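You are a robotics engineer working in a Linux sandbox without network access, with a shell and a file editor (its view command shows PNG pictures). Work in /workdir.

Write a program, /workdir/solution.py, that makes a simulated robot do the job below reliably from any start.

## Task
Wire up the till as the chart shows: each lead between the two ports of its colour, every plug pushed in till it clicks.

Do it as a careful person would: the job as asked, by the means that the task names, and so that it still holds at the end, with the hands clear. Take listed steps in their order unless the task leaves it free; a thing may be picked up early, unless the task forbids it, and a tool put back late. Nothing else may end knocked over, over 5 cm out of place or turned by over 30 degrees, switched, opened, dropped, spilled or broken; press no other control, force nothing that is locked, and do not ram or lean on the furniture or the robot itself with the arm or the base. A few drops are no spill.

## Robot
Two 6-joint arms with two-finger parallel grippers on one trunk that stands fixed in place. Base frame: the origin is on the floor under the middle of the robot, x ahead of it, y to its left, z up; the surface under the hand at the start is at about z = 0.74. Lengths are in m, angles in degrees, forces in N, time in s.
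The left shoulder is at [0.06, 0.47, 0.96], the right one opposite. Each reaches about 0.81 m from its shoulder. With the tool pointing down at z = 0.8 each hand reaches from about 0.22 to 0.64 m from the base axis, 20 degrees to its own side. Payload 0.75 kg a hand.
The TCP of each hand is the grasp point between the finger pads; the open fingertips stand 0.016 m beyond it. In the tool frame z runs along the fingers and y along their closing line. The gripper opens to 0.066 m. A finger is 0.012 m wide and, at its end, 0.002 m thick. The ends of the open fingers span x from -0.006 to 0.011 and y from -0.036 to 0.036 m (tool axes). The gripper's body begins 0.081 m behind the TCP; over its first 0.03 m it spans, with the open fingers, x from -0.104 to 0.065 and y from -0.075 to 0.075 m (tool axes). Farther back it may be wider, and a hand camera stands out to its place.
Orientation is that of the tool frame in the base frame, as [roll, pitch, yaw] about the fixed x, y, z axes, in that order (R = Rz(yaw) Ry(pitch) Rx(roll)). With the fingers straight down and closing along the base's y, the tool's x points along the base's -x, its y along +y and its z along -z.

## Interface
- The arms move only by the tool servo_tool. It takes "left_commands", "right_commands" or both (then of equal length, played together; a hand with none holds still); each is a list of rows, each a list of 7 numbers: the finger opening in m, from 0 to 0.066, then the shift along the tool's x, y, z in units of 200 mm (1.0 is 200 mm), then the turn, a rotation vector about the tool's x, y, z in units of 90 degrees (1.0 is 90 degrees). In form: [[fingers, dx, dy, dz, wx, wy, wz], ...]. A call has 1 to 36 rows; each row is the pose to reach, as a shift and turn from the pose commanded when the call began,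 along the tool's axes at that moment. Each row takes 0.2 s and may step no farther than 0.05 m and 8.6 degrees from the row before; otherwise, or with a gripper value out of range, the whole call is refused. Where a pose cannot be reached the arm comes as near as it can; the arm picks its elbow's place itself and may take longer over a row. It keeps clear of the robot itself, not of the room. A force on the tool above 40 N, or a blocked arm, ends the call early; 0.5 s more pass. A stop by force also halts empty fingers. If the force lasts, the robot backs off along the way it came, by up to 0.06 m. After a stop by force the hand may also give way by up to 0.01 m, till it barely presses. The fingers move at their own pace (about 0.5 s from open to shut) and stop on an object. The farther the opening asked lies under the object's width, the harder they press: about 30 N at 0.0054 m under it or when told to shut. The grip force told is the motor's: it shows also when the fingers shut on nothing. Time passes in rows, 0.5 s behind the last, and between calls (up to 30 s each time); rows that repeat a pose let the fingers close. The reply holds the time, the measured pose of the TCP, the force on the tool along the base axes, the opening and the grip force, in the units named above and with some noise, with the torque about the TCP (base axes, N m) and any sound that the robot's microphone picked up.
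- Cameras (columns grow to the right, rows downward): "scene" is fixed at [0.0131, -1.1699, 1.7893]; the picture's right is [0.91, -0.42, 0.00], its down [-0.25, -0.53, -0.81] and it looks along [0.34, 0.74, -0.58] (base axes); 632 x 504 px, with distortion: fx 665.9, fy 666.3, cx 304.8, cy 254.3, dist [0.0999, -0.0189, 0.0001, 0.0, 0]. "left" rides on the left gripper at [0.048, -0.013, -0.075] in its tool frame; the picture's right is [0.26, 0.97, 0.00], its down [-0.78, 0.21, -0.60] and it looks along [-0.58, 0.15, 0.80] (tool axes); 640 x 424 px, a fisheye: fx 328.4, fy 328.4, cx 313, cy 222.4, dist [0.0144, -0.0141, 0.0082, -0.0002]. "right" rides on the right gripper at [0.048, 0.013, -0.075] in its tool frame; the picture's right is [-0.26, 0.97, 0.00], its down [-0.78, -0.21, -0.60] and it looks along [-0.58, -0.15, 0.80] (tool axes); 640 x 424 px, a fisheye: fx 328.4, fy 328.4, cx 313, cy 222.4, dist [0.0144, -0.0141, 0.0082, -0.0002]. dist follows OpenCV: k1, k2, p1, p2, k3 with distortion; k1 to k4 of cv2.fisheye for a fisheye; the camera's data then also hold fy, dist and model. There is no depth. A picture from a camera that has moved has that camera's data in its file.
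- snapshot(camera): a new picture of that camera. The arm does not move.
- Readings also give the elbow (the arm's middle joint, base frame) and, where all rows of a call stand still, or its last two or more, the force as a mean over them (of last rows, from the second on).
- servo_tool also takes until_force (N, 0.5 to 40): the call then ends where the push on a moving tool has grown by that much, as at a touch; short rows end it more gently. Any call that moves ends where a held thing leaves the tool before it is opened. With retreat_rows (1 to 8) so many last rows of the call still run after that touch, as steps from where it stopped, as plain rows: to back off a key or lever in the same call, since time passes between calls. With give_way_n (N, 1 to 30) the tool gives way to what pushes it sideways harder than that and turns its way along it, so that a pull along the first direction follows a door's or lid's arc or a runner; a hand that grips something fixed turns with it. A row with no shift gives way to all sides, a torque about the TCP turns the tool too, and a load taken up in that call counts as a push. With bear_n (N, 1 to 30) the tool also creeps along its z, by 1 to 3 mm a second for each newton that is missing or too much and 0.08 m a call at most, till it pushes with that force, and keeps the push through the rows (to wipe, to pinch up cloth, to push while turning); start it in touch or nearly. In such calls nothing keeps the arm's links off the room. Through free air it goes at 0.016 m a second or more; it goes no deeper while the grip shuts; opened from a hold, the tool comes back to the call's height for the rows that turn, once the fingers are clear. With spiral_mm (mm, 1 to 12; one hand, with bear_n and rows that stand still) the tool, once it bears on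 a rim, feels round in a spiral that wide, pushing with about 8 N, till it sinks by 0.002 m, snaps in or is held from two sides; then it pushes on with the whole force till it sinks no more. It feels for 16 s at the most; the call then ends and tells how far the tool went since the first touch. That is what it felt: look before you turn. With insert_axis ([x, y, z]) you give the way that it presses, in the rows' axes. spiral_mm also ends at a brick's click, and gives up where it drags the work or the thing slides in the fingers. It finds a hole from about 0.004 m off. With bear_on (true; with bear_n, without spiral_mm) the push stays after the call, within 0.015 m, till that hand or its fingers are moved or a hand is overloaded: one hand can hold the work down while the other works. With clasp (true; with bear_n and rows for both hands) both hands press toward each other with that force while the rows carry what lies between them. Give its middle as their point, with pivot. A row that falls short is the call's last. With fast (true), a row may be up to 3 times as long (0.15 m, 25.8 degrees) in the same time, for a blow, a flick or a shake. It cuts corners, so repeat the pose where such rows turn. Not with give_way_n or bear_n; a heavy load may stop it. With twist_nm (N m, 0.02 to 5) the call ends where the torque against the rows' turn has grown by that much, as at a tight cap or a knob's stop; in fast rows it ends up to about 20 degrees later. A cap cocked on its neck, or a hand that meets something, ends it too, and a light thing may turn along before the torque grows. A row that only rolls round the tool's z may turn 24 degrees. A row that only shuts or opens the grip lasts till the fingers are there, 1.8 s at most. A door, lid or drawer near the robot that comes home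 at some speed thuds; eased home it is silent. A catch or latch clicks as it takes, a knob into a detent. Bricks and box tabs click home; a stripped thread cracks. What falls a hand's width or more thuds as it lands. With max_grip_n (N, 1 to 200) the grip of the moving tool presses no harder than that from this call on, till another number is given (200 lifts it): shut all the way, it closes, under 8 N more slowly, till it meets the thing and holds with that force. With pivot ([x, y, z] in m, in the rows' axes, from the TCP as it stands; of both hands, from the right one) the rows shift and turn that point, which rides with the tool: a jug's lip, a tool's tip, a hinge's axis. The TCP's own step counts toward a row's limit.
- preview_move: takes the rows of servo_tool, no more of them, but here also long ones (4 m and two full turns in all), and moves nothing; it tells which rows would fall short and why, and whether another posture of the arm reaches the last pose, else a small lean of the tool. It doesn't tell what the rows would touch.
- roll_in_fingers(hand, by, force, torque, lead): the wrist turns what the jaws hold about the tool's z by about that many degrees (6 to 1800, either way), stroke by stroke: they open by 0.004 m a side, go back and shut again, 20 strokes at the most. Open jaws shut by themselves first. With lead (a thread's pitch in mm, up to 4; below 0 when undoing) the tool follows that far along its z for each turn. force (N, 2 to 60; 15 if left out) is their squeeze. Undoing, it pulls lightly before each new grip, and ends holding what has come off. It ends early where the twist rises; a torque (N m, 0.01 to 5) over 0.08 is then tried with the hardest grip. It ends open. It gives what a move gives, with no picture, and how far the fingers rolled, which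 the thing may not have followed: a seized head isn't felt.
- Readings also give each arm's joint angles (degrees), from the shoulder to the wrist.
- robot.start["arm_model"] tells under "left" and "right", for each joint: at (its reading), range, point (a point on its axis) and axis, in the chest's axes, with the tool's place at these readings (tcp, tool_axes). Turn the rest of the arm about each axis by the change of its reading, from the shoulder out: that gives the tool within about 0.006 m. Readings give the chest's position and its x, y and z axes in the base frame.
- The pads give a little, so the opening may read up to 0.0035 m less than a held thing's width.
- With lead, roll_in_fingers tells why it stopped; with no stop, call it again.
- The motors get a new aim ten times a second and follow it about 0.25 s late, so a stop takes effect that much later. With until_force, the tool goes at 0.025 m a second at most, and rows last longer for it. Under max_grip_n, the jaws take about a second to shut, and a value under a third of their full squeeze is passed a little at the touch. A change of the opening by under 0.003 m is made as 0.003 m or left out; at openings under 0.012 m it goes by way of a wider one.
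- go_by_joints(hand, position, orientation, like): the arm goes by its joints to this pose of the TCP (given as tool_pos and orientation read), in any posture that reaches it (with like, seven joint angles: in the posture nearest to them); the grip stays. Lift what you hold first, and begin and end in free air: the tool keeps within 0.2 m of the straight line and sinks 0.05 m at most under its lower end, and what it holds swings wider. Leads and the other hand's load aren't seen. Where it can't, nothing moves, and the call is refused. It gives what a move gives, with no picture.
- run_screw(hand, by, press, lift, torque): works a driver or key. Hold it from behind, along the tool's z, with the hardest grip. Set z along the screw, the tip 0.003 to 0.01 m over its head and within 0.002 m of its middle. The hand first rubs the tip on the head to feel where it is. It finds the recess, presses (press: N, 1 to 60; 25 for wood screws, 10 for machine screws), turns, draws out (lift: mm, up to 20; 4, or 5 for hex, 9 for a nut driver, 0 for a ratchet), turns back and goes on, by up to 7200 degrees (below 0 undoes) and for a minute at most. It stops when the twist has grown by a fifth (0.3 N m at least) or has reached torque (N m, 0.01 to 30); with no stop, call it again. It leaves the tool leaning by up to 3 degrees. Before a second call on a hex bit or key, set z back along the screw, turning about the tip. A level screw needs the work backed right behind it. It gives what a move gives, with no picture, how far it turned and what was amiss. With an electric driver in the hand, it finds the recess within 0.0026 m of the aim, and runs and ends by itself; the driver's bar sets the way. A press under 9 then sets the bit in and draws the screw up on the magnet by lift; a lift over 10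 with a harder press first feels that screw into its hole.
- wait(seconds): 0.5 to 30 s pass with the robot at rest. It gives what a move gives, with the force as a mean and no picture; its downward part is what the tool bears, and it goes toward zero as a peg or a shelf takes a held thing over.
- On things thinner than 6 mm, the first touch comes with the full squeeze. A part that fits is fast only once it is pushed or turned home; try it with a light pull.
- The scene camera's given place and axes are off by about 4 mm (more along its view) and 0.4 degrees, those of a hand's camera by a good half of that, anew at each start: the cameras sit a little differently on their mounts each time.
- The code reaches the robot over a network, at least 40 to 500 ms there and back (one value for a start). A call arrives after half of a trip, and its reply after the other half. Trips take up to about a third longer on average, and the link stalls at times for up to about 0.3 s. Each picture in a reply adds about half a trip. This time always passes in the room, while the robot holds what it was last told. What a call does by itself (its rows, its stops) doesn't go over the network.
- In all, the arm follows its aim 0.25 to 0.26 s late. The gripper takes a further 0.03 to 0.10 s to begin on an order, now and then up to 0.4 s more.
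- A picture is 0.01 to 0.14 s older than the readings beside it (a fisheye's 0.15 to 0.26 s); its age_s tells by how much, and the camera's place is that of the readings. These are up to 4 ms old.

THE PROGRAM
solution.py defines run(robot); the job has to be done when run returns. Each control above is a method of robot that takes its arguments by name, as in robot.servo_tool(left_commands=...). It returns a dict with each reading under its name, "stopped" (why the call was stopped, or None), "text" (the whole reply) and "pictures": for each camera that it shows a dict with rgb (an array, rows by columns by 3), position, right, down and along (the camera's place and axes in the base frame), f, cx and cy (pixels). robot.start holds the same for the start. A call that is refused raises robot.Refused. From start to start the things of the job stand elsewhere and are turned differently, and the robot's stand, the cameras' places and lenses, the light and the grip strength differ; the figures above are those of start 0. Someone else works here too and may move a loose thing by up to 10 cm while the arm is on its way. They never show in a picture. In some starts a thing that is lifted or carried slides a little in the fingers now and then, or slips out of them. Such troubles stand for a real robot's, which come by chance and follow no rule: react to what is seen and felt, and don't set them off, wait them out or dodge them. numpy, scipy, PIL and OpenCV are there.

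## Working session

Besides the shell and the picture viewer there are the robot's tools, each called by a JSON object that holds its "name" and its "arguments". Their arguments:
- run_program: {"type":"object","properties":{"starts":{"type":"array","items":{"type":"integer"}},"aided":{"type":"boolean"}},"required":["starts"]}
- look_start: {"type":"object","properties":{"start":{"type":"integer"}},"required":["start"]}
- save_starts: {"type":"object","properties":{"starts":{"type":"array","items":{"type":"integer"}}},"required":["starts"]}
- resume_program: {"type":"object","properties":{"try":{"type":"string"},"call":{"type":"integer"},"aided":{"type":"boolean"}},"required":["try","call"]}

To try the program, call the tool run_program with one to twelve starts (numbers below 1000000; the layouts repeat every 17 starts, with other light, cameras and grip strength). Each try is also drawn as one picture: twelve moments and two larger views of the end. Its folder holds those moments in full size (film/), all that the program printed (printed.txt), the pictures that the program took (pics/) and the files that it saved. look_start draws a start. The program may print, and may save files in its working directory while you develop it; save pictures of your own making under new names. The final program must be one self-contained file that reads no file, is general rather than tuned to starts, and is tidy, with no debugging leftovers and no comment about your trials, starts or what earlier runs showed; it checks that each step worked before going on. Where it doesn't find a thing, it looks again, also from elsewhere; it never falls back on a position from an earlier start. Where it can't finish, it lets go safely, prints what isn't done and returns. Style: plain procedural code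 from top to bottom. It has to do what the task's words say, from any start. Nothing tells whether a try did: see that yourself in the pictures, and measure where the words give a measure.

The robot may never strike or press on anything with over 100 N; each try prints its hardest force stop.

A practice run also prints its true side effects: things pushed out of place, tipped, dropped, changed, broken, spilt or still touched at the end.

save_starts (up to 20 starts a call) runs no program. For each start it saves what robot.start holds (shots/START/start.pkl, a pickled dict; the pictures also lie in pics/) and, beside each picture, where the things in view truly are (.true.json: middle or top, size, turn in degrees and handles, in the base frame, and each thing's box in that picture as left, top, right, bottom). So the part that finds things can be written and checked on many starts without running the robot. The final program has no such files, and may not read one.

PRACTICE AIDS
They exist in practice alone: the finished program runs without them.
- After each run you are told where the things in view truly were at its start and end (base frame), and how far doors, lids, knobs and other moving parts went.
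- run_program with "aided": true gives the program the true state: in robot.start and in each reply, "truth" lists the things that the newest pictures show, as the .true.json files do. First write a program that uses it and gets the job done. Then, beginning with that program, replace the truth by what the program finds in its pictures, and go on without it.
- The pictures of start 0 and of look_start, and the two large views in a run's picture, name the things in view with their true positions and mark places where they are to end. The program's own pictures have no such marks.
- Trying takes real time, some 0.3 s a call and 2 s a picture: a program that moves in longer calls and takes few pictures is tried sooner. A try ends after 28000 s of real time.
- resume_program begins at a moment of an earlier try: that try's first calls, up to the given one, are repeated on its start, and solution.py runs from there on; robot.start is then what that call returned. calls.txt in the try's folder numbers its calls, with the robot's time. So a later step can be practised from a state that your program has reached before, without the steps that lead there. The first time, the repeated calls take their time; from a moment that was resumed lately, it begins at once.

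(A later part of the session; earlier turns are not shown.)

```bash
cd /workdir; cat src/e_plan.py src/g_main.py; cat dev/build.sh dev/full.py dev/trace.py dev/x.py dev/rec.py dev/p.sh
```

```text
# ---------------------------------------------------------------- choosing grips and places

def tool_at_port(port, held, depth, off=(0.0, 0.0)):
    """The tool's pose with the held plug's tip this deep in the port; below zero it is before the face."""
    colour = port["colour"]
    return port_pose(port) @ frame((depth - BODY[colour][0] - TIP[colour], *off)) @ inverse(held)


def port_room(hand, port, held):
    """The joints' room in degrees while the held plug goes into the port; below zero it cannot be done."""
    home = tool_at_port(port, held, TIP[port["colour"]])
    if clearance(apply(home, hand_points(0.03)), obstacles()) < 0.003:
        return -1.0
    return min(joint_room(readings_for(hand, tool_at_port(port, held, depth))) for depth in (-0.05, 0.025))


def held_as_planned(tilt):
    return inverse(frame(-tool_turn(0, tilt * RAD) @ PAD - [0.004, 0, 0], tool_turn(0, tilt * RAD)))


def grip_opening(plug, grip):
    width = 2 * BOOT[1] if grip["along"] < -0.015 else 2 * BODY[plug["colour"]][2 if plug["on_side"] else 1]
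    return width + grip["spare"]


def grasp_pose(plug, grip):
    """The tool's pose with the fingers on either side of the plug and their tips at the table."""
    yaw = heading(plug["pose"]) + np.pi * grip["reverse"]
    turn = tool_turn(yaw, grip["tilt"] * RAD, grip["lean"] * RAD)
    pose = frame(apply(plug["pose"], np.array([grip["along"], 0, 0])) - turn @ PAD, turn)
    under = plug["pose"][2, 3] - BODY[plug["colour"]][1 if plug["on_side"] else 2]
    floor = np.clip(under, TABLE_Z - 0.003, TABLE_Z + 0.001)
    up = rot_z(yaw) @ rot_x(grip["lean"] * RAD)[:, 2]
    return shifted(pose, up / up[2] * (floor - apply(pose, hand_points(grip_opening(plug, grip))[:8])[:, 2].min()))


def grip_trouble(plug, grip):
    """What speaks against a grip where the plug lies: little room for the joints, or things under the fingers."""
    pose, opening = grasp_pose(plug, grip), grip_opening(plug, grip)
    room = min(joint_room(readings_for(grip["hand"], backed(pose, back))) for back in (0, 0.07))
    if room < 0:
        return np.inf
    points = np.vstack([apply(backed(pose, back), hand_points(opening)) for back in (0, 0.03)])
    fixed = clearance(points, obstacles())
    if fixed < 0.004 or apply(pose, hand_points(opening)[56:])[:, 2].min() < TABLE_Z + 0.008:
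        return np.inf
    others = [plug_box(p["colour"], p["pose"]) for plugs in LOOSE.values() for p in plugs if gap(p["pose"], plug["pose"]) > 0.008]
    loose = clearance(points, others) if others else 1.0
    across = np.linspace((opening - grip["spare"]) / 2 + 0.001, opening / 2 + 0.003, 5)
    swept = np.array([(x, side * y, 0.014) for x in np.linspace(-0.006, 0.012, 8) for y in across for side in (-1, 1)])
    cords = np.mean(cords_at(apply(pose, swept)) > 0)
    return (0.12 * max(0, 8 - room) + 150 * max(0, 0.01 - fixed) + 1200 * max(0, 0.003 - loose)
            + min(6, 50 * cords) + sum(2.5 * likeness(plug, grip, *miss) for miss in MISSES))


def likeness(plug, grip, missed_pose, missed_grip):
    """How much a grip resembles one that has failed."""
    if gap(plug["pose"], missed_pose) > 0.02:
        return 0.0
    return np.mean([grip[key] == missed_grip[key] for key in ("hand", "tilt", "lean", "reverse", "along")]) ** 3


def port_cost(plug, port):
    """A lead stays uncrossed if its left plug goes to its left port."""
    ports = empty_ports(plug["colour"])
    others = [p for p in LOOSE[plug["colour"]] if gap(p["pose"], plug["pose"]) > 0.008]
    if len(ports) < 2 or not others:
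        return 0.0
    is_left = rot_z(heading(plug["pose"]))[:, 1] @ (plug["pose"] - others[0]["pose"])[:3, 3] > 0
    return 0.0 if is_left == (port is ports[0]) else 1.0


def choose_grip(plug, hands=HANDS):
    """The best grip for a plug: one that takes it straight to a port, or else one to lay it somewhere better."""
    grips = []
    for hand in hands:
        for tilt in (25, 20, 30, 15, 35, 10, 40, 45, 0, -10, -20):
            ways = [(port_cost(plug, port) + 0.12 * max(0, 8 - room), port) for port in empty_ports(plug["colour"])
                    for room in [port_room(hand, port, held_as_planned(tilt))] if room > 0 and tilt >= 10 and not plug["on_side"]]
            way_cost, port = min(ways, key=lambda way: way[0], default=(0, None))
            for lean, reverse, along, spare in itertools.product((0, 10, -10, 20, -20, 30, -30, 38, -38), (False, True),
                                                                 (-0.004, -0.009, 0.003, 0.009, -0.022), (0.014, 0.008)):
                direct = port is not None and abs(lean) <= 20 and not reverse and abs(along + 0.003) < 0.007
                cost = way_cost + 0.02 * abs(tilt - 25) if direct else 3.5 + 0.02 * abs(tilt - (0 if plug["on_side"] else 15))
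                cost += 0.07 * abs(lean) + 0.5 * reverse + 70 * abs(along + 0.004) + 0.5 * ((spare < 0.01) != (abs(lean) > 15))
                grips.append({"hand": hand, "tilt": tilt, "lean": lean, "reverse": reverse, "along": along, "spare": spare,
                              "port": port if direct else None, "cost": cost})
    best = None
    for grip in sorted(grips, key=lambda grip: grip["cost"]):
        if best and grip["cost"] >= best["cost"]:
            break
        grip["cost"] += grip_trouble(plug, grip)
        if grip["cost"] < (best["cost"] if best else np.inf):
            best = grip
    return best


def tool_at_rest(colour, held, spot, roll):
    """The tool's pose with the held plug at a spot (x, y, heading), rolled, and it or the gripper just on the table."""
    pose = frame([spot[0], spot[1], TABLE_Z], rot_z(spot[2]) @ rot_x(roll)) @ inverse(held)
    hand = apply(pose, hand_points(0.02))[:, 2]
    lowest = min(hand[:56].min(), hand[56:].min() - 0.008, apply(pose @ held, plug_points(colour)[0])[:, 2].min())
    return shifted(pose, (0, 0, TABLE_Z + 0.0005 - lowest))


def choose_rest(hand, colour, held, on_side, port):
    """Where to lay the held plug so that a hand can take it to a port: the tool's pose there."""
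    ports = [port] if port else empty_ports(colour)
    takers = [(h, tilt) for p in ports for h in HANDS for tilt in (15, 25, 35) if port_room(h, p, held_as_planned(tilt)) > 3]
    others = [p for plugs in LOOSE.values() for p in plugs]
    boxes, here = obstacles(others), true_tool(hand) @ held
    anchors = [port_pose(p) for p in PORTS if p["colour"] == colour and p["wired"]]
    own = COLOURS.index(colour) + 1
    space = ndimage.distance_transform_edt((CORDS == 0) | (CORDS == own) & (len(anchors) > 0)) * CELL
    spots = []
    for x, y, yaw in itertools.product(np.arange(0.27, 0.48, 0.02), np.arange(-0.4, 0.36, 0.02), np.arange(-60, 61, 20) * RAD):
        plug = lying_plug(colour, x, y, yaw, False)
        axis = apply(plug, np.array([[a, 0, 0] for a in (-0.04, -0.02, 0, 0.02)]))
        cells = np.round((axis[:, :2] - GRID[0, 0, :2]) / CELL).astype(int)
        cost = 100 * max(0, 0.035 - space[cells[:, 0], cells[:, 1]].min()) + 4 * gap(plug, here) + 15 * max(0, 0.32 - x)
        cost += 0.5 * np.arccos(np.clip(plug[:3, 0] @ here[:3, 0], -1, 1)) + sum(30 * max(0, gap(plug, a) - 0.25) for a in anchors)
        spots.append((cost, (x, y, yaw), plug, axis))
    best = (np.inf, None)
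    for cost, spot, plug, axis in sorted(spots, key=lambda s: s[0]):
        if cost >= best[0]:
            break
        cost += 80 * max(0, 0.045 - clearance(axis, boxes)) + 60 * max(0, 0.07 - clearance(axis, device_boxes()))
        if cost >= best[0]:
            continue
        rooms = [min(joint_room(readings_for(h, plug @ frame(turn=rot_z(swerve)) @ inverse(held_as_planned(tilt))))
                     for swerve in (-0.6, 0.6)) for h, tilt in takers]
        cost += 0.3 * np.clip(12 - max(rooms, default=0), 0, 20)
        for roll in (48 * RAD, -48 * RAD) if on_side else (0.0,):
            pose = tool_at_rest(colour, held, spot, roll + on_side * np.sign(here[2, 1]) * np.pi / 2)
            room = min(joint_room(readings_for(hand, p)) for p in (pose, backed(pose, 0.07), shifted(pose, (0, 0, 0.05))))
            if cost < best[0] and room > 2 and clearance(apply(pose, hand_points(0.035)), boxes) > 0.008:
                best = (cost, pose)
    return best[1]


# ---------------------------------------------------------------- the job

def next_plug(robot, rounds):
    """The plug to take next, and the grip for it: easy ones first, and a lead that is begun before the others."""
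    open_colours = [colour for colour in COLOURS if empty_ports(colour)]
    ranks = {colour: 2.5 * len(empty_ports(colour)) + 0.5 * ORDER.index(colour) + 2 * max(0, rounds[colour] - 4)
             for colour in open_colours}
    first = min(ranks, key=ranks.get)
    if not LOOSE[first]:
        rounds[first] += 1
        search(robot, first)
    choices = [(ranks[colour] + grip["cost"], plug, grip) for colour in open_colours for plug in LOOSE[colour]
               for grip in [choose_grip(plug)] if grip]
    if not choices:
        LOOSE[first].clear()
        raise RuntimeError("no plug can be taken")
    return min(choices, key=lambda choice: choice[0])[1:]


def empty_hands(robot):
    """After a mishap: a plug that is still held is laid down, and both hands come up clear of things."""
    for hand, arm in ARM.items():
        if arm["load"] and arm["width"] < 0.003:
            arm["load"] = None
        if true_tool(hand)[2, 3] < 0.8:
            ease_off(robot, hand)
            if not arm["load"] and arm["opening"] == 0:
                set_fingers(robot, hand, arm["width"] + 0.012)
            way = -0.03 * (true_tool(hand) @ arm["load"]["pose"])[:3, 0] if arm["load"] else np.zeros(3)
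            go_straight(robot, hand, shifted(true_tool(hand), way), backed(shifted(true_tool(hand), way), 0.04))
        if arm["load"]:
            lay_down(robot, hand)
        arm["opening"] = max(arm["opening"], 0.03)


def wire_up(robot):
    rounds = dict.fromkeys(COLOURS, 0)
    for _ in range(40):
        if all(port["wired"] for port in PORTS):
            return
        try:
            empty_hands(robot)
            plug, grip = next_plug(robot, rounds)
            rounds[plug["colour"]] += 1
            pick(robot, plug, grip)
            for port in ports_in_reach(grip["hand"])[:1]:
                plug_in(robot, grip["hand"], port)
        except (RuntimeError, robot.Refused) as trouble:
            print(f"Trying again: {trouble}.")


def job(robot):
    for hand in HANDS:
        set_up_arm(robot.start, hand)
    try:
        survey(robot)
        wire_up(robot)
    except (RuntimeError, robot.Refused) as trouble:
        print(f"Giving up: {trouble}.")
    try:
        empty_hands(robot)
        for hand in HANDS:
            take_turn(robot, hand)
    except (RuntimeError, robot.Refused) as trouble:
        print(f"The hands could not be cleared: {trouble}.")
    for port in PORTS:
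        if not port["wired"]:
            print(f"Not done: the {port['colour']} port of the {port['device']} has no plug.")
#!/bin/bash
# dev/build.sh experiment
cd /workdir; cat src/[a-h]_*.py dev/rec.py dev/trace.py dev/x.py dev/$1.py > solution.py; python -m py_compile solution.py && wc -l solution.py
_next=next_plug; BUDGET=[22]
def next_plug(*a):
    BUDGET[0]-=1
    if BUDGET[0]<0: raise SystemError('budget')
    return _next(*a)
def main(robot): job(robot)
# ---- development only: tracing
def state(): return copy.deepcopy(dict(ARM=ARM,FACES=FACES,PORTS=PORTS,LOOSE=LOOSE,MISSES=MISSES))
_keep=Rec.keep
def _keep2(s,name,kw,r):
    d=_keep(s,name,kw,r); d.pop('arm'); d['state']=state()
    for p in d['pictures'].values():
        if 'rgb' in p: p['png']=cv2.imencode('.png',np.ascontiguousarray(p.pop('rgb')))[1]
    if name=='snapshot': d['cords']=np.uint8(CORDS)
    if r.get('stopped') or 'reach' in r.get('text','') or r.get('heard'): print(f'   [{len(LOG)}] !! stopped={r.get("stopped")} heard={r.get("heard")}',[l for l in r['text'].split('\n') if 'reach' in l or 'measured one' in l][:2])
    return d
Rec.keep=_keep2
def gs(g): return None if g is None else f"{g['hand']} t{g['tilt']} l{g['lean']} {'REV ' if g['reverse'] else ''}a{g['along']*1000:.0f} s{g['spare']*1000:.0f} -> {g['port'] and g['port']['device']} {g['cost']:.1f}"
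def ps(p): return f"{p['colour']}{' SIDE' if p['on_side'] else ''} {pp(p['pose'])}"
def hs(hand):
    l=ARM[hand]['load']
    return None if not l else f"{(l['pose'][:3,3]*1000).round(1)} tilt {np.degrees(np.arctan2(l['pose'][2,0],-l['pose'][0,0])):.1f} side {l['on_side']} firm {l['firm']} w {ARM[hand]['width']}"
def now(): return [d['time_s'] for d in LOG if 'time_s' in d][-1]
def truth(key):
    for d in LOG[::-1]:
        if d['pictures']: return [(t['centre'],t.get('yaw'),t.get('tilt')) for t in d.get('truth',[]) if key in t['name']]
def trace(name,before=None,after=None):
    f=globals()[name]
    def g(*a,**k):
        if before: print(f'[{len(LOG)-1}] t={now()} {name}',before(*a,**k))
        r=f(*a,**k)
        if after: print(f'[{len(LOG)-1}]    {name} ->',after(r,*a,**k))
        return r
    globals()[name]=g
def errs(): return ' | '.join(f"{h} {(e[:6]/RAD).round(1)} {(e[6:9]*1000).round(1)} {(e[9:12]/RAD).round(2)} {(e[12:15]*1000).round(1)} {(e[15:]/RAD).round(2)}" for h in HANDS for e in [ARM[h]['errors']])
trace('survey',None,lambda r,*a: errs()+'\n'+'\n'.join(f'      {n} {pp(f)}' for n,f in FACES.items())+'\n'+'\n'.join('      '+ps(p) for v in LOOSE.values() for p in v))
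trace('search',lambda r,c:c)
trace('pick',lambda r,p,g:ps(p)+' '+gs(g),lambda x,r,p,g:hs(g['hand']))
trace('sight',None,lambda x,r,h,p:f"{ps(x)} rim {x['rim']:.3f} {truth(p['colour']+' plug') or ''}")
trace('grasp_pose') if 0 else None
trace('check_load',None,lambda x,v:f"{x} {hs(v['hand'])}")
trace('check_port',None,lambda x,v,p:f"{x} {pp(port_pose(p))} tip {(tip_in_port(v['hand'],p)*1000).round(1) if ARM[v['hand']]['load'] else ''}")
trace('lay_down',lambda r,h:hs(h),lambda x,r,h:[ps(p) for v in LOOSE.values() for p in v])
trace('plug_in',lambda r,h,p:f"{h} {p['device']} {p['colour']} room {port_room(h,p,ARM[h]['load']['pose']):.0f}",lambda x,r,h,p:p['wired'])
_touch=touch; _press=press; _creep=creep; FREE=[0]
def tr(key,near):
    T=[t for d in LOG[::-1] if d['pictures'] for t in d.get('truth',[]) if key in t['name']][:2 if 'plug' in key else 1]
    if not T: return None
    t=min(T,key=lambda t:np.linalg.norm(t['centre']-near)); return t['centre'],t['yaw']+90,t['tilt'],t['foot_top_z']
def rel(port):
    p=tr(port['colour']+' plug',port_pose(port)[:3,3]); d=tr(port['device'],port_pose(port)[:3,3])
    if not p or not d: return '?'
    R=rot_z(d[1]*RAD); half={'printer':0.09,'scale':0.1,'till':0.1,'cash drawer':0.142}[port['device']]; v=(np.array(p[0])-d[0])@R
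    return f"TRUE depth {1000*(v[0]+half+0.015+0.005+TIP[port['colour']]/2):.1f} y {1000*(v[1]-port['offset']):.1f} z {p[0][2]} plug yaw {p[1]} tilt {p[2]} dev {d[0][:2]} {d[1]}"
def spy(f,name,robot,hand,port,*a):
    global step_aim
    rec=[]; ax=port_pose(port)[:3,:3]; old=step_aim; F0=[]; lead0=joints_for(hand,ARM[hand]['aim'])-ARM[hand]['joints']
    def n(*b,**k):
        old(*b,**k); t=tip_in_port(hand,port); arm=ARM[hand]
        if name=='TOUCH':
            if t[0]<-0.003 or not F0: F0.append(arm['force']); FREE[0]=np.median(F0[-4:],axis=0)
            if t[0]>-0.006: rec.append('%.1f,%.1f,%.1f'%tuple(t*1000)+'(%.1f)'%((FREE[0]-arm['force'])@ax[:,0]))
        else:
            P=true_tool(hand); tip=apply(arm['load']['pose'],np.array([0.024,0,0])) if arm['load'] else np.zeros(3)
            F=np.linalg.solve(jacobian(hand,tip)[:,:3].T,(STIFFNESS*(joints_for(hand,arm['aim'])-arm['joints']-lead0))[:3])@ax
            rec.append('%.1f(%.0f/%.0f)'%(t[0]*1000,F[0]+1.5,(FREE[0]-arm['force'])@ax[:,0])); rec_last[:]=[(t*1000).round(1),F.round(0),((FREE[0]-arm['force'])@ax).round(0),round(np.linalg.norm(arm['force']))]
    rec_last=[]; step_aim=n; r=None
    try: r=f(robot,hand,port,*a)
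    finally: step_aim=old; print(f'[{len(LOG)-1}]    {name}',port['device'],port['colour'],hand,' '.join(rec).replace('-0,','0,'),*rec_last,'=>',r)
    return r
def touch(robot,hand,port,off): return spy(_touch,'TOUCH',robot,hand,port,off)
def press(robot,hand,port,*a):
    r=spy(_press,'PRESS',robot,hand,port,*a)
    if 'truth' in LOG[0]:
        listen(robot.snapshot(camera=hand)); print('         ',rel(port))
    return r
def restore(path,call):
    L=pickle.load(open(path+'/log.pkl','rb')); S=L[call+1]['state']
    ARM.update(S['ARM']); FACES.update(S['FACES']); LOOSE.update(S['LOOSE']); MISSES[:]=S['MISSES']; PORTS[:]=S['PORTS']
    CORDS[:]=[d['cords'] for d in L[:call+2] if 'cords' in d][-1]
# ---- experiment helpers
def report(robot,hand,port,free,tag='',pic=True):
    ax=port_pose(port)[:3,:3]; tip=tip_in_port(hand,port); f=(free-ARM[hand]['force'])@ax
    e=Rotation.from_matrix((true_tool(hand)@ARM[hand]['load']['pose'])[:3,:3]).as_euler('xyz',degrees=True)
    s=f'[{len(LOG)-1}] {tag} tip {(tip*1000).round(1)} push {f.round(1)} ang {e.round(1)} w {ARM[hand]["width"]}'
    if pic:
        listen(robot.snapshot(camera=hand)); s+=f" | {tr(port['colour']+' plug',port_pose(port)[:3,3])} {(tr(port['device'],port_pose(port)[:3,3]) or [0,0])[:2]}"
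    print(s); return tip,f
def line(hand,port,depth,off,turn=np.eye(3)):
    c=port['colour']
    return port_pose(port)@frame((depth,*off),turn)@frame((-BODY[c][0]-TIP[c],0,0))@inverse(ARM[hand]['load']['pose'])
def tip_local(hand):
    l=ARM[hand]['load']; return apply(l['pose'],np.array([BODY[l['colour']][0]+TIP[l['colour']],0,0]))
# ---- development only
import pickle, time, copy, traceback
np.set_printoptions(precision=4,suppress=True,linewidth=200)
LOG=[]
class Rec:
    def __init__(s,robot):
        s.r=robot; s.start=robot.start; s.Refused=robot.Refused; s.n=0
        LOG.append(s.keep('start',{},robot.start))
    def keep(s,name,kw,r):
        d=dict(r); d['pictures']={c:dict(p) for c,p in r.get('pictures',{}).items()}; d['call']=name; d['kw']=kw; d['arm']=copy.deepcopy(ARM); return d
    def __getattr__(s,name):
        def f(**kw):
            r=getattr(s.r,name)(**kw); s.n+=1; LOG.append(s.keep(name,kw,r)); return r
        return f
def dump(): pickle.dump(LOG,open('log.pkl','wb'))
def extra(r): return [l for l in r['text'].split('\n') if l.split(':')[0] not in r or 'reach' in l or 'heard' in l or 'went' in l or 'stopped' in l]
def show(tag,r,h,ref=None):
    T=true_tool(h); a=ARM[h]
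    e='' if ref is None else (frame_twist(inverse(ref)@T)*[1e3,1e3,1e3,1/RAD,1/RAD,1/RAD]).round(1)
    print(f'[{len(LOG)-1}]',tag,h,'t',r['time_s'],(T[:3,3]*1000).round(1),e,'dq',((a['joints']-joints_for(h,a['aim']))/RAD).round(2),'F',r.get(h+'_mean force',r[h+'_ft_force']),'w',r[h+'_gripper_width'],r[h+'_gripper_force'],r['stopped'],extra(r))
def pp(T): return f"{(T[:3,3]*1000).round(1)} {Rotation.from_matrix(T[:3,:3]).as_euler('xyz',degrees=True).round(1)}"
def run(robot):
    try: main(Rec(robot))
    except Exception: traceback.print_exc(file=__import__('sys').stdout)
    dump()
#!/bin/bash
# print the newest (or given) run's output
cd /workdir; d=$(ls -d runs/${1}* | tail -1); echo $d; sed -E 's/ \(\[0.619, -0.083.*//' $d/printed.txt | cut -c1-${2:-230}
```

```bash
cd /workdir; cat src/f_act.py
```

```text
# ---------------------------------------------------------------- looking for things

def view_from(robot, hand, place):
    take_turn(robot, hand)
    travel(robot, hand, post(hand, *place))
    return look(robot, hand)


def survey(robot):
    """Looks over the table with both hands' cameras, learns the arms' errors and finds the devices and the plugs."""
    views = []
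    for places in (POSTS[:6], POSTS[6:]):
        views += [view_from(robot, hand, place) for hand in HANDS[::-1] for place in places]
        marks = calibrate(views)
        if place_devices(marks, views):
            for view in views:
                take_in(view)
            return
    raise RuntimeError("the eight ports were not all found")


def search(robot, colour):
    """Looks from one post after another, near the colour's cord first, till one of its loose plugs shows."""
    cord = GRID[CORDS == COLOURS.index(colour) + 1]
    middle = np.median(cord, axis=0) if len(cord) else np.zeros(3)
    for hand, place in sorted(itertools.product(HANDS, POSTS), key=lambda p: gap(post(p[0], *p[1]), frame(middle))):
        take_in(view_from(robot, hand, place))
        if LOOSE[colour]:
            return
    raise RuntimeError(f"no loose {colour} plug was found")


def forget(plug):
    LOOSE[plug["colour"]] = [p for p in LOOSE[plug["colour"]] if gap(p["pose"], plug["pose"]) > 0.013]


def sight(robot, hand, plug):
    """The plug as a new picture shows it."""
    view, colour = look(robot, hand), plug["colour"]
    seen = [p for p in take_in(view) if p["colour"] == colour and gap(p["pose"], plug["pose"]) < 0.02]
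    if seen:
        return min(seen, key=lambda p: gap(p["pose"], plug["pose"]))
    pose, rim = fit(view, colour, plug_rim, plug["pose"], (0.003, 0.003, 0.003, 3, 3, 3), (10, 7, 4, 3, 2, 1.5))
    if rim > 0.045 and plug_look(view, colour, pose)[0] > 0.55:
        return dict(plug, pose=pose)
    forget(plug)
    raise RuntimeError(f"the {colour} plug is not where it was")


def squared(held, on_side):
    """A plug's pose in the tool's frame as shut fingers leave it: in the middle, with its sides along the pads."""
    pitch = np.arctan2(held[2, 0], -held[0, 0])
    return frame(held[:3, 3] * [1, 0, 1], tool_turn(0, pitch).T @ rot_x(on_side * np.pi / 2))


def without(view, colour, doubtful):
    """The view less these points of a colour's outline."""
    return dict(view, edges={colour: [part[~doubtful] for part in view["edges"][colour]]})


def off_finger(view, colour, side):
    """How many pixels each point of a colour's outline lies off that finger's edge, toward the other finger."""
    hand = view["hand"]
    ends = apply(inverse(view["camera"]) @ true_tool(hand, view["joints"]), (FINGER_EDGE + [0, ARM[hand]["width"] / 2, 0]) * [1, side, 1])
    return view["edges"][colour][0] @ unit(np.cross(*ends)) * -side * view["lens"]["f"]


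def check_load(view):
    """Measures how the held plug sits in the fingers. False if the picture does not show that clearly."""
    arm = ARM[view["hand"]]
    load, tool, fits = arm["load"], true_tool(view["hand"], view["joints"]), []
    colour, near = load["colour"], np.sign(arm["mount"][1, 3])
    if arm["width"] < 0.014:
        view = without(view, colour, off_finger(view, colour, near) < MARGIN)
    spread = np.array([0.003, 0.002, 0.003, 0.5, 5, 0.5])[[0, 2, 1, 3, 5, 4] if load["on_side"] else range(6)]
    for pitch, x, z in itertools.product((0, -12, 12, -25, 25, -40, 40), (0, -0.004, 0.004), (0, 0.004, -0.004)):
        slid = frame(PAD + [x, 0, z], rot_y(pitch * RAD)) @ frame(-PAD) @ squared(load["pose"], load["on_side"])
        pose, rim = fit(view, colour, plug_rim, tool @ slid, spread)
        body, boot, _ = plug_look(view, colour, pose)
        fits.append((rim + 0.03 * body + 0.02 * boot, pose))
        if fits[0][0] > 0.095:
            break
    merit, pose = max(fits, key=lambda f: f[0])
    if merit > 0.075:
        load["pose"] = inverse(tool) @ pose
    return merit > 0.075


def check_port(view, port):
    """Measures where the port is, by the part of its rim that neither the fingers nor the held plug cut off.
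    False if the picture does not show it near its place."""
    colour, fits = port["colour"], []
    camera = inverse(true_tool(view["hand"], view["joints"]) @ ARM[view["hand"]]["load"]["pose"]) @ view["camera"]
    hidden = plug_rim(colour, camera[:3, 3], view["edges"][colour][0] @ camera[:3, :3].T)[0] < 0.0012
    view = without(view, colour, hidden | (np.minimum(off_finger(view, colour, 1), off_finger(view, colour, -1)) < MARGIN))
    for x, y in itertools.product((0, 0.006, -0.006), (0, 0.004, -0.004, 0.008, -0.008)):
        guess = port_pose(port) @ frame((x, y, 0))
        fits.append(fit(view, colour, plate_rim, guess, (0.005, 0.005, 0.001, 0.3, 0.3, 1)))
        if fits[0][1] > 0.06:
            break
    pose, rim = max(fits, key=lambda f: f[1])
    if rim > 0.035:
        sight_line = (pose - view["camera"])[:3, 3]
        note_port(port, shifted(pose, 0.5 * sight_line * (PORT_Z - pose[2, 3]) / min(sight_line[2], -0.04)))
    return rim > 0.035


# ---------------------------------------------------------------- handling a plug

def pick(robot, plug, grip):
    """Takes the plug off the table; the arm's load then tells how it is held."""
    hand, colour = grip["hand"], plug["colour"]
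    arm = ARM[hand]
    take_turn(robot, hand)
    arm["opening"] = grip_opening(plug, grip)
    travel(robot, hand, backed(grasp_pose(plug, grip), 0.07))
    MISSES.append((plug["pose"], grip))
    plug = sight(robot, hand, plug)
    MISSES.pop()
    grip = choose_grip(plug, [hand])
    if grip is None:
        raise RuntimeError(f"the {hand} hand cannot take the {colour} plug")
    MISSES.append((plug["pose"], grip))
    arm["opening"] = grip_opening(plug, grip)
    if abs(frame_twist(inverse(true_tool(hand)) @ backed(grasp_pose(plug, grip), 0.07)) / np.repeat([0.015, 0.2], 3)).max() > 1:
        travel(robot, hand, backed(grasp_pose(plug, grip), 0.07))
    go_straight(robot, hand, backed(grasp_pose(plug, grip), 0.022))
    plug = sight(robot, hand, plug)
    pose = grasp_pose(plug, grip)
    go_straight(robot, hand, backed(pose, 0.012), backed(pose, 0.004), step=0.006)
    for _ in range(3):
        nudge(robot, hand, pose)
        if abs(apply(inverse(pose), true_tool(hand)[:3, 3]) / [0.002, 0.0015, 0.001]).max() < 1:
            break
    set_fingers(robot, hand, 0.0)
    flat, edgewise = (abs(arm["width"] + 0.001 - 2 * half) < 0.0018 for half in BODY[colour][1:])
    by_boot = grip["along"] < -0.015 and 0.004 < arm["width"] < 0.011
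    if not (flat or edgewise or by_boot):
        let_go(robot, hand, max(arm["width"] + 0.008, grip_opening(plug, grip)))
        raise RuntimeError(f"the fingers did not shut on the {colour} plug alone")
    MISSES.pop()
    forget(plug)
    on_side = plug["on_side"] if by_boot else not flat
    arm["load"] = {"colour": colour, "on_side": on_side, "port": grip["port"], "firm": not by_boot,
                   "pose": squared(inverse(true_tool(hand)) @ plug["pose"], on_side)}
    go_straight(robot, hand, shifted(true_tool(hand), (0, 0, 0.055)))
    arm["load"]["firm"] &= check_load(look(robot, hand))


def let_go(robot, hand, opening):
    """Opens the fingers, draws them back and looks at what they have left."""
    ease_off(robot, hand)
    ARM[hand]["load"] = None
    set_fingers(robot, hand, opening)
    go_straight(robot, hand, backed(true_tool(hand), 0.065))
    view = look(robot, hand)
    take_in(view)
    return view


def lay_down(robot, hand):
    """Lays the held plug flat on the table, where it is easy to take to its port."""
    arm = ARM[hand]
    load = arm["load"]
    rest = choose_rest(hand, load["colour"], load["pose"], load["on_side"], load["port"])
    if rest is None:
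        raise RuntimeError(f"there is no place to lay the {load['colour']} plug")
    travel(robot, hand, shifted(rest, (0, 0, 0.045)))
    go_straight(robot, hand, shifted(rest, (0, 0, 0.003)), step=0.012)
    nudge(robot, hand, rest)
    let_go(robot, hand, max(arm["width"], 2 * BODY[load["colour"]][1]) + 0.012)


def ports_in_reach(hand):
    """The empty ports that the held plug can go into, held as it is; the one it is meant for comes first."""
    load = ARM[hand]["load"]
    if not load["firm"] or load["on_side"] or load["pose"][0, 0] > -0.55 or load["pose"][2, 0] < 0.05:
        return []
    ports = [port for port in empty_ports(load["colour"]) if port_room(hand, port, load["pose"]) > -1]
    return sorted(ports, key=lambda port: port is not load["port"])


def tip_in_port(hand, port):
    """Where the held plug's tip is in the port's frame."""
    plug = inverse(port_pose(port)) @ true_tool(hand) @ ARM[hand]["load"]["pose"]
    return plug[:3, 3] + plug[:3, 0] * (BODY[port["colour"]][0] + TIP[port["colour"]])


def line_up(robot, hand, port, off):
    """Brings the plug up before the port, measuring both anew on the way. False if it has to be taken anew."""
    load = ARM[hand]["load"]
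    travel(robot, hand, tool_at_port(port, load["pose"], -0.062, off + [0, 0.008]))
    for depth, above in ((-0.042, 0.004), (-0.026, 0.002)):
        go_straight(robot, hand, tool_at_port(port, load["pose"], depth, off + [0, above]), step=0.008)
        view = look(robot, hand)
        load["firm"] = check_load(view)
        if not any(other is port for other in ports_in_reach(hand)):
            return False
        if not check_port(view, port):
            raise RuntimeError(f"the {port['colour']} port of the {port['device']} is not where it was")
    return True


def creep(robot, hand, port, shift):
    """Moves the aim by a shift along the port's axes.
    The shoulder and the elbow have much play, so they only ever turn the way that leads into the port."""
    arm, axes = ARM[hand], port_pose(port)[:3, :3]
    step, inward = (readings_for(hand, shifted(true_tool(hand), axes @ s)) - arm["joints"] for s in (shift, [0.001, 0, 0]))
    way = np.r_[np.sign(step[0]) if abs(step[0]) > 0.05 * RAD else arm["way"][0], np.sign(inward[1:3]), arm["way"][3:]]
    step[1:3] *= step[1:3] * way[1:3] > 0
    step += 0.6 * (way != arm["way"]) * way * (LAG[1] - LAG[0])
    arm["way"] = way
    step_aim(robot, hand, step)


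def touch(robot, hand, port, off):
    """Creeps along the port's axis by sight till the tip meets something."""
    arm = ARM[hand]
    free = [arm["force"]]
    while len(free) < 15 and (tip := tip_in_port(hand, port))[0] < -0.004:
        creep(robot, hand, port, [np.clip(-0.4 * tip[0], 0.002, 0.005), *0.6 * (off - tip[1:])])
        free.append(arm["force"])
    for _ in range(14):
        tip = tip_in_port(hand, port)
        if (np.median(free[-4:], axis=0) - arm["force"]) @ port_pose(port)[:3, 0] > 1.2 or tip[0] > 0.005:
            return
        creep(robot, hand, port, [0.001, *0.4 * (off - tip[1:])])


def press(robot, hand, port):
    """Builds up the push along the port's axis and follows the plug as it goes in.
    Tells how that ended: "clicked", "blocked" at the port's mouth, or "partly in"."""
    arm, inward, colour = ARM[hand], port_pose(port)[:3, 0], port["colour"]
    tip = apply(arm["load"]["pose"], np.array([BODY[colour][0] + TIP[colour], 0, 0]))
    first, push, depths, moved = tip_in_port(hand, port)[0], 1.5, [0.0], 0.0
    HEARD.clear()
    for _ in range(40):
        more = 1.5 if moved < 0.0005 else 0.0
        step = readings_for(hand, shifted(true_tool(hand), inward * moved)) - arm["joints"]
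        step_aim(robot, hand, step + more * inward @ jacobian(hand, tip) / STIFFNESS, rows=2)
        push += more
        moved = max(0, tip_in_port(hand, port)[0] - first - depths[-1])
        depths.append(depths[-1] + moved)
        if any("snap" in sound for sound in HEARD):
            return "clicked"
        if push > 7 and depths[-1] < 0.004 and depths[-1] - depths[-5] < 0.0006:
            return "blocked"
        if depths[-1] > TIP[colour] + 0.003 or np.linalg.norm(arm["force"]) > 35:
            break
    return "partly in"


def follow_device(hand, port):
    """A device that has slid before the plug is where the plug's front now is."""
    beyond = tip_in_port(hand, port)[0] - TIP[port["colour"]]
    note_port(port, port_pose(port) @ frame((max(beyond, 0), 0, 0)))


def plug_in(robot, hand, port):
    """Puts the held plug into the port, or backs away with it if that fails."""
    arm = ARM[hand]
    for _ in range(4):
        off = np.array(AIM_OFFSETS[port["tries"] % len(AIM_OFFSETS)])
        if not line_up(robot, hand, port, off):
            return
        port["tries"] += 1
        touch(robot, hand, port, off)
        outcome = press(robot, hand, port)
        ease_off(robot, hand)
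        follow_device(hand, port)
        if outcome != "blocked":
            port["wired"] = True
            let_go(robot, hand, arm["width"] + 0.011)
            return
        go_straight(robot, hand, shifted(true_tool(hand), -0.035 * port_pose(port)[:3, 0]), step=0.005)
```

```bash
cd /workdir; cat src/b_vision.py
```

```text
# ---------------------------------------------------------------- pictures

def wood_gain(rgb):
    """Gains for red, green and blue that give the table top its usual colour."""
    hue, sat, value = cv2.split(cv2.cvtColor(np.float32(rgb) / 255, cv2.COLOR_RGB2HSV))
    wood = np.float32(rgb[(hue > 22) & (hue < 44) & (sat > 0.18) & (sat < 0.62) & (value > 0.25) & (value < 0.95)])
    return WOOD / WOOD[1] / np.median(wood / wood[:, 1:2], axis=0) if len(wood) > 2000 else np.ones(3)


def fisheye(lens, angle):
    k, a2 = lens["dist"], angle * angle
    return 1 + a2 * (k[0] + a2 * (k[1] + a2 * (k[2] + a2 * k[3])))


def to_rays(lens, pixels):
    flat = (pixels - [lens["cx"], lens["cy"]]) / [lens["f"], lens["fy"]]
    angle = radius = np.linalg.norm(flat, axis=-1, keepdims=True)
    for _ in range(4):
        angle = radius / fisheye(lens, angle)
    return np.concatenate([unit(flat) * np.sin(angle), np.cos(angle)], axis=-1)


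def to_pixels(lens, points):
    angle = np.arccos(np.clip(unit(points)[..., 2:], -1, 1))
    return unit(points[..., :2]) * angle * fisheye(lens, angle) * [lens["f"], lens["fy"]] + [lens["cx"], lens["cy"]]


def sample(image, pixels, outside=0.0):
    return ndimage.map_coordinates(np.float32(image), [pixels[..., 1], pixels[..., 0]], order=1, cval=outside)


def outline(image, mask, colour):
    """Points on the rim of a colour's patches, to a fraction of a pixel, with their outward directions."""
    rows, cols = np.nonzero(mask & ~ndimage.binary_erosion(mask, border_value=1))
    down, right = np.gradient(cv2.GaussianBlur(np.float32(mask), (0, 0), 1.2))
    out = -np.c_[right[rows, cols], down[rows, cols]]
    keep = np.linalg.norm(out, axis=1) > 0.08
    points, out = np.c_[cols, rows][keep].astype(float), unit(out[keep])
    tint = cv2.GaussianBlur(image @ np.float32(TINT[colour]), (0, 0), 0.6)
    steps = np.linspace(-3, 3, 13)
    for _ in range(2):
        across = sample(tint, points[:, None] + steps[:, None] * out[:, None])
        low = across[:, -3:].mean(axis=1)
        rise = np.maximum(across[:, :3].mean(axis=1) - low, 1e-3)
        share = np.clip((across - low[:, None]) / rise[:, None], -0.1, 1.1)
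        move = 0.5 * (share.sum(axis=1) - share[:, 0] / 2 - share[:, -1] / 2) - 3
        points = points + np.clip(move, -2, 2)[:, None] * out
    keep = (rise > 10) & (abs(move) < 0.7) & (points > 4).all(axis=1) & (points < np.array(mask.shape[::-1]) - 5).all(axis=1)
    return points[keep], out[keep]


def make_view(hand, picture):
    arm = ARM[hand]
    lens = {key: picture[key] for key in ("f", "fy", "cx", "cy", "dist")}
    image = np.float32(picture["rgb"] * arm["gain"])
    hue, sat, value = cv2.split(cv2.cvtColor(cv2.GaussianBlur(image, (0, 0), 0.7) / 255, cv2.COLOR_RGB2HSV))
    view = {"hand": hand, "lens": lens, "mask": {}, "edges": {}, "sat": sat, "value": value,
            "wood": (hue > 20) & (hue < 46) & (sat > 0.28) & (value > 0.12),
            "joints": joints_for(hand, camera_pose(picture) @ inverse(arm["mount"]))}
    for colour, (first, last, least) in HUE.items():
        strength = sat * value * (((hue - first) % 360 < last - first) & (sat > least))
        mask = strength > np.maximum(0.07, 0.4 * cv2.dilate(strength, np.ones((11, 11))))
        points, out = outline(image, mask, colour)
        rays = to_rays(lens, points)
        view["mask"][colour] = mask
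        view["edges"][colour] = rays, unit(to_rays(lens, points + out) - rays)
    view["camera"] = true_camera(hand, view["joints"])
    return view


# ---------------------------------------------------------------- fitting plugs and ports to outlines

def box_distance(points, half, rounding):
    over = abs(points) - np.array(half) + rounding
    return np.linalg.norm(np.maximum(over, 0), axis=-1) + np.minimum(over.max(axis=-1), 0) - rounding


def plug_distance(colour, points):
    behind = -points[..., 0] - BODY[colour][0]
    cone = np.hypot(points[..., 1], points[..., 2]) - BOOT[1] + (BOOT[1] - BOOT[2]) * behind / BOOT[0]
    boot = np.maximum(cone, np.maximum(behind - BOOT[0], -behind - 0.002))
    return np.minimum(box_distance(points, BODY[colour], ROUNDING), boot)


def slope(distance, points):
    return unit(np.stack([distance(points + d) - distance(points - d) for d in np.eye(points.shape[1]) * 2e-4], axis=1))


def plug_rim(colour, eye, rays):
    """For each ray: by how much it misses the plug, where it comes nearest, and the outward direction there."""
    depth, span = -rays @ eye, 0.03
    for count in (21, 7, 7):
        trials = depth[:, None] + np.linspace(-span, span, count)
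        miss = plug_distance(colour, eye + trials[..., None] * rays[:, None])
        depth, span = trials[np.arange(len(rays)), miss.argmin(axis=1)], 2 * span / (count - 1)
    points = eye + depth[:, None] * rays
    out = slope(lambda p: plug_distance(colour, p), points)
    out = unit(out - rays * np.sum(out * rays, axis=1, keepdims=True))
    on_plug = points[:, 0] > 0.002 - BODY[colour][0] - BOOT[0]
    return np.where(on_plug, miss.min(axis=1) + 0.0008 * depth, 1.0), points, out


def plate_distance(colour, points):
    return np.maximum(box_distance(points, PLATE[:2], PLATE[2]), -box_distance(points, HOLE[colour][:2], HOLE[colour][2]))


def plate_rim(colour, eye, rays):
    depth = -eye[0] / np.maximum(rays[:, 0], 1e-3)
    points = eye + depth[:, None] * rays
    flat = np.c_[np.zeros(len(rays)), slope(lambda p: plate_distance(colour, p), points[:, 1:])]
    out = unit(np.cross(np.cross([1, 0, 0], flat), rays))
    lean = np.sum(out * flat, axis=1)
    return plate_distance(colour, points[:, 1:]) * abs(lean) - 0.0009 * depth, points, out * np.sign(lean)[:, None]


def fit(view, colour, rim, guess, spread, gates=(6, 4, 3, 2, 1.5, 1.5), start=None):
    """Moves a pose till its shape lies on the colour's outline. The spread tells how far (m) and by how
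    many degrees it may be off the guess, along its own axes. Gives the pose and the length of rim matched (m)."""
    rays, outs = view["edges"][colour]
    pose = guess if start is None else start
    toward = apply(inverse(view["camera"]), pose[:3, 3])
    near = (np.linalg.norm(np.cross(rays, toward), axis=1) < 0.036) & (rays @ toward > 0)
    rays, outs = rays[near], outs[near]
    pixel = np.linalg.norm(toward) / view["lens"]["f"]
    firmness = 1 / (np.array(spread) * [1, 1, 1, RAD, RAD, RAD]) ** 2
    if len(rays) < 12:
        return pose, 0.0
    for gate in gates:
        camera = inverse(pose) @ view["camera"]
        miss, points, out = rim(colour, camera[:3, 3], rays @ camera[:3, :3].T)
        agrees = np.sum(out * (outs @ camera[:3, :3].T), axis=1) > 0.7
        weight = agrees * np.clip(1 - (miss / pixel / gate) ** 2, 0, 1) ** 2
        rows = np.c_[out, np.cross(points, out)]
        weighted = rows.T * weight / (0.8 * pixel) ** 2
        off = frame_twist(inverse(guess) @ pose)
        pose = pose @ twist_frame(np.linalg.solve(weighted @ rows + np.diag(firmness), weighted @ miss - firmness * off))
    return pose, np.sum(weight > 0.2) * pixel


def plug_points(colour):
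    """Points whose hulls make up a plug's body and its boot."""
    corners = np.array(np.meshgrid([-1, 1], [-1, 1], [-1, 1])).reshape(3, -1).T
    body = (corners[:, None] * (np.array(BODY[colour]) - 0.002 * (1 - np.eye(3)))).reshape(-1, 3)
    ring = np.array([[0, np.cos(a), np.sin(a)] for a in np.arange(8) * np.pi / 4])
    back = np.array([-BODY[colour][0], 0, 0])
    return body, np.vstack([back + ring * BOOT[1], back - [BOOT[0], 0, 0] + ring * BOOT[2]])


def lying_plug(colour, x, y, yaw, on_side):
    return frame([x, y, TABLE_Z + BODY[colour][1 if on_side else 2]], rot_z(yaw) @ rot_x(on_side * np.pi / 2))


def draw_hull(shape, pixels):
    canvas = np.zeros(shape, np.uint8)
    cv2.fillConvexPoly(canvas, cv2.convexHull(np.int32(np.round(pixels * 8))), 1, shift=3)
    return canvas


def match_plug(view, colour, spot, free):
    """The likeliest poses of a plug lying near a spot on the table, by matching its silhouette to the free mask."""
    eye, step = view["camera"][:3, 3], 0.001
    along = unit(spot - eye)
    right = unit(np.cross(along, view["camera"][:3, 1]))
    axes = np.array([right, np.cross(along, right)])
    grid = (np.stack(np.meshgrid(np.arange(101), np.arange(101)), axis=-1) - 50) * step
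    patch = sample(free, to_pixels(view["lens"], apply(inverse(view["camera"]), spot + grid @ axes)))
    found = []
    for on_side in (False, True)[:1 + (colour != "red")]:
        for yaw in np.arange(0, 360, 12) * RAD:
            pose = lying_plug(colour, *spot[:2], yaw, on_side)
            ways = [apply(pose, part) - eye for part in plug_points(colour)]
            body, boot = [draw_hull((71, 71), (w * ((spot - eye) @ along / (w @ along))[:, None]) @ axes.T / step + 35) for w in ways]
            whole = body | boot
            pattern = np.float32(whole) + 1.5 * (whole - body) - 0.8 * (cv2.dilate(whole, np.ones((7, 7))) - whole)
            _, score, _, best = cv2.minMaxLoc(cv2.matchTemplate(patch, np.float32(pattern), cv2.TM_CCORR))
            way = spot + (np.array(best) - 15) * step @ axes - eye
            place = eye + way * (spot[2] - eye[2]) / way[2]
            found.append((score / pattern.clip(0).sum(), on_side, lying_plug(colour, *place[:2], yaw, on_side)))
    return sorted(found, key=lambda f: -f[0])


def plug_look(view, colour, pose):
    """How well a plug at this pose explains the picture: the share of its body and of its boot in its colour,
    the share of that colour where its metal tip would be, and its silhouette."""
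    mask = view["mask"][colour]
    local = inverse(view["camera"]) @ pose
    body, boot = [draw_hull(mask.shape, to_pixels(view["lens"], apply(local, part))) > 0 for part in plug_points(colour)]
    return mask[body].sum() / max(body.sum(), 1), mask[boot & ~body].mean() if (boot & ~body).any() else 1.0, body | boot


def find_plugs(view, colour, rough=False):
    """The plugs of a colour that lie on the table, each as a dict with its pose. Rough: the camera's pose is still in doubt."""
    free = view["mask"][colour].copy()
    eye, turn = view["camera"][:3, 3], view["camera"][:3, :3]
    thickness = cv2.distanceTransform(np.uint8(free), cv2.DIST_L2, 5)
    rows, cols = np.nonzero((thickness > 2.5) & (thickness >= cv2.dilate(thickness, np.ones((7, 7)))))
    rays = to_rays(view["lens"], np.c_[cols, rows].astype(float)) @ turn.T
    depth = (TABLE_Z + 0.0065 - eye[2]) / np.minimum(rays[:, 2], -1e-3)
    spots, radius = eye + rays * depth[:, None], thickness[rows, cols] * depth / view["lens"]["f"]
    likely = (radius > 0.0042) & (radius < 0.017) & (depth < 0.5) & (rays[:, 2] < -0.3) & (spots[:, 0] < 0.72)
    spread = (0.02, 0.02, 0.02, 4, 4, 20) if rough else (0.01, 0.01, 0.002, 4, 3, 20)
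    plugs, tried = [], []
    for i in sorted(np.nonzero(likely)[0], key=lambda i: -radius[i]):
        if not free[rows[i], cols[i]] or any(np.linalg.norm(spots[i] - t) < 0.012 for t in tried):
            continue
        tried.append(spots[i])
        matches, fits = match_plug(view, colour, spots[i], free), []
        for score, on_side, guess in matches:
            if score < max(0.5, matches[0][0] - 0.12) or len(fits) == 4:
                break
            if any(on_side == f["on_side"] and guess[:3, 0] @ f["pose"][:3, 0] > 0.8 for f in fits):
                continue
            order = [0, 2, 1, 3, 5, 4] if on_side else range(6)
            pose, rim = fit(view, colour, plug_rim, guess, np.array(spread)[order])
            body, boot, shape = plug_look(view, colour, pose)
            off = abs(pose[2, 3] - guess[2, 3]) / spread[2]
            fits.append({"colour": colour, "pose": pose, "on_side": on_side, "rim": rim, "filled": body, "shape": shape,
                         "merit": rim / 0.11 + body + 0.5 * boot - 0.02 * off ** 2 - 0.04 * on_side})
        best = max(fits, key=lambda f: f["merit"], default=None)
        if best and best["rim"] > 0.045 and best["filled"] > 0.7 and free[best["shape"]].mean() > 0.6:
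            shape = best.pop("shape")
            free &= ~shape
            around = ndimage.binary_dilation(shape, iterations=6) & ~ndimage.binary_dilation(shape, iterations=2)
            if view["wood"][around].mean() > 0.35:
                plugs.append(best)
    return plugs


def find_ports(view, colour, rough=False):
    """The poses of the empty ports of a colour that are wholly in sight."""
    eye, turn = view["camera"][:3, 3], view["camera"][:3, :3]
    labels, _ = ndimage.label(view["mask"][colour])
    ports = []
    for label, box in enumerate(ndimage.find_objects(labels), 1):
        patch = labels[box] == label
        if not 80 < patch.sum() < 12000:
            continue
        pixels = np.argwhere(patch)[:, ::-1] + [box[1].start, box[0].start]
        hull = cv2.convexHull(np.int32(pixels))
        area = cv2.contourArea(hull) + cv2.arcLength(hull, True) / 2
        ray = turn @ to_rays(view["lens"], pixels.mean(axis=0))
        if not 0.5 < patch.sum() / area < 0.99 or ray[0] < 0.2:
            continue
        fits = []
        for yaw in (0, -25 * RAD, 25 * RAD):
            facing = max(ray @ rot_z(yaw)[:, 0], 0.1)
            place = eye + ray * view["lens"]["f"] * np.sqrt(4 * PLATE[0] * PLATE[1] * facing / area)
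            if abs(place[2] - PORT_Z) > 0.06 or not 0.3 < place[0] < 0.75:
                continue
            if not rough:
                place = eye + ray * (PORT_Z - eye[2]) / ray[2] if ray[2] < -0.25 else place
            spread = (0.03, 0.03, 0.03, 4, 4, 15) if rough else (0.02, 0.02, 0.002, 0.3, 0.3, 15)
            pose, rim = fit(view, colour, plate_rim, frame(place, rot_z(yaw)), spread, (8, 5, 3, 2, 1.5, 1.5))
            whole = (cv2.arcLength(hull, True) + 2 * np.sqrt(np.pi * max(area - patch.sum(), 0))) * gap(pose, view["camera"]) / view["lens"]["f"]
            fits.append((rim / whole, pose))
        share, pose = max(fits, key=lambda f: f[0], default=(0, None))
        if share > 0.55 and abs(pose[2, 3] - PORT_Z) < (0.04 if rough else 0.008) and plate_look(view, colour, pose):
            ports.append(pose)
    return ports


def plate_look(view, colour, pose):
    """Whether the picture shows this colour all over the plate, but neither in its hole nor around it."""
    grid = np.array(np.meshgrid(np.linspace(-0.018, 0.018, 25), np.linspace(-0.014, 0.014, 21))).reshape(2, -1).T
    seen = sample(view["mask"][colour], to_pixels(view["lens"], apply(inverse(view["camera"]) @ pose, np.c_[np.zeros(len(grid)), grid])))
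    distance, hole = plate_distance(colour, grid), box_distance(grid, HOLE[colour][:2], HOLE[colour][2]) < -0.0015
    return seen[distance < -0.0015].mean() > 0.88 and seen[hole].mean() < 0.5 and seen[(distance > 0.0015) & ~hole].mean() < 0.25


# ---------------------------------------------------------------- calibration

def group_sightings(views, rough):
    """Gathers what the views show into landmarks: (height, [(view, place in its camera's frame), ...])."""
    marks = []
    for view in views:
        view["camera"] = true_camera(view["hand"], view["joints"])
        for colour in COLOURS:
            sights = [("port", PORT_Z, pose) for pose in find_ports(view, colour, rough)]
            sights += [("plug", TABLE_Z + BODY[colour][1 if p["on_side"] else 2], p["pose"])
                       for p in find_plugs(view, colour, rough) if p["filled"] > 0.88 and p["rim"] > 0.07]
            for kind, height, pose in sights:
                sight = (view, apply(inverse(view["camera"]), pose[:3, 3]))
                marks.append({"kind": (kind, colour), "height": height, "sights": [sight]})
    return marks


def mark_place(mark):
    return np.median([apply(true_camera(view["hand"], view["joints"]), local) for view, local in mark["sights"]], axis=0)


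def merge_marks(marks, reach):
    """Joins sightings of one kind from different views, the nearest first."""
    marks = [dict(mark, place=mark_place(mark)) for mark in marks]
    while True:
        pairs = [(np.linalg.norm(a["place"] - b["place"]) / reach[a["kind"][0]], i, j)
                 for i, a in enumerate(marks) for j, b in enumerate(marks[:i])
                 if a["kind"] == b["kind"] and not any(u is v for u, _ in a["sights"] for v, _ in b["sights"])]
        if not pairs or min(pairs)[0] > 1:
            return marks
        _, i, j = min(pairs)
        other = marks.pop(i)
        marks[j]["sights"] = marks[j]["sights"] + other["sights"]
        marks[j]["place"] = mark_place(marks[j])


def adjust(views, marks):
    """Finds the arms' errors that make all sightings of each landmark agree."""
    spread = np.r_[np.array([1, 0.7, 0.7, 3, 2, 3]) * RAD, [0.0012] * 3, [0.2 * RAD] * 3, [0.003] * 3, [0.4 * RAD] * 2]
    sights = [(k, next(i for i, v in enumerate(views) if v is view), local)
              for k, mark in enumerate(marks) for view, local in mark["sights"]]
    which, where, local = (np.array(column) for column in zip(*sights))
    heights = np.array([mark["height"] for mark in marks])
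    sure = np.array([0.0005 if mark["kind"][0] == "port" else 0.001 for mark in marks])
    ranges = np.linalg.norm(local, axis=1, keepdims=True)
    ways = local / ranges

    def misfit(x):
        errors = dict(zip(HANDS, x.reshape(2, -1) * spread))
        cameras = np.array([true_camera(v["hand"], v["joints"], errors[v["hand"]]) for v in views])[where]
        places = np.einsum("nij,nj->ni", cameras[:, :3, :3], local) + cameras[:, :3, 3]
        along = np.einsum("nij,nj->ni", cameras[:, :3, :3], ways)
        outer = along[:, :, None] * along[:, None, :]
        root = (np.eye(3) - outer) / (0.0003 + 0.0015 * ranges[..., None]) + outer / (0.15 * ranges[..., None] ** 2)
        info, pull = np.zeros((len(marks), 3, 3)), np.zeros((len(marks), 3))
        info[:, 2, 2], pull[:, 2] = 1 / sure ** 2, heights / sure ** 2
        np.add.at(info, which, root @ root)
        np.add.at(pull, which, np.einsum("nij,nj->ni", root @ root, places))
        best = np.linalg.solve(info, pull[..., None])[..., 0]
        return np.r_[np.einsum("nij,nj->ni", root, places - best[which]).ravel(), (best[:, 2] - heights) / sure, x]

    x = np.concatenate([ARM[hand]["errors"] / spread for hand in HANDS])
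    for loss in ("soft_l1", "cauchy"):
        x = least_squares(misfit, x, loss=loss, f_scale=2.0, max_nfev=25).x
    for hand, errors in zip(HANDS, x.reshape(2, -1) * spread):
        ARM[hand]["errors"] = errors


def calibrate(views):
    """Works out the arms' errors from the plugs and ports in the views. Gives the landmarks."""
    sightings = group_sightings(views, True)
    adjust(views, sightings)
    adjust(views, merge_marks(sightings, {"port": 0.05, "plug": 0.015}))
    adjust(views, merge_marks(sightings, {"port": 0.03, "plug": 0.012}))
    marks = merge_marks(group_sightings(views, False), {"port": 0.02, "plug": 0.008})
    adjust(views, marks)
    for view in views:
        view["camera"] = true_camera(view["hand"], view["joints"])
    return marks
```

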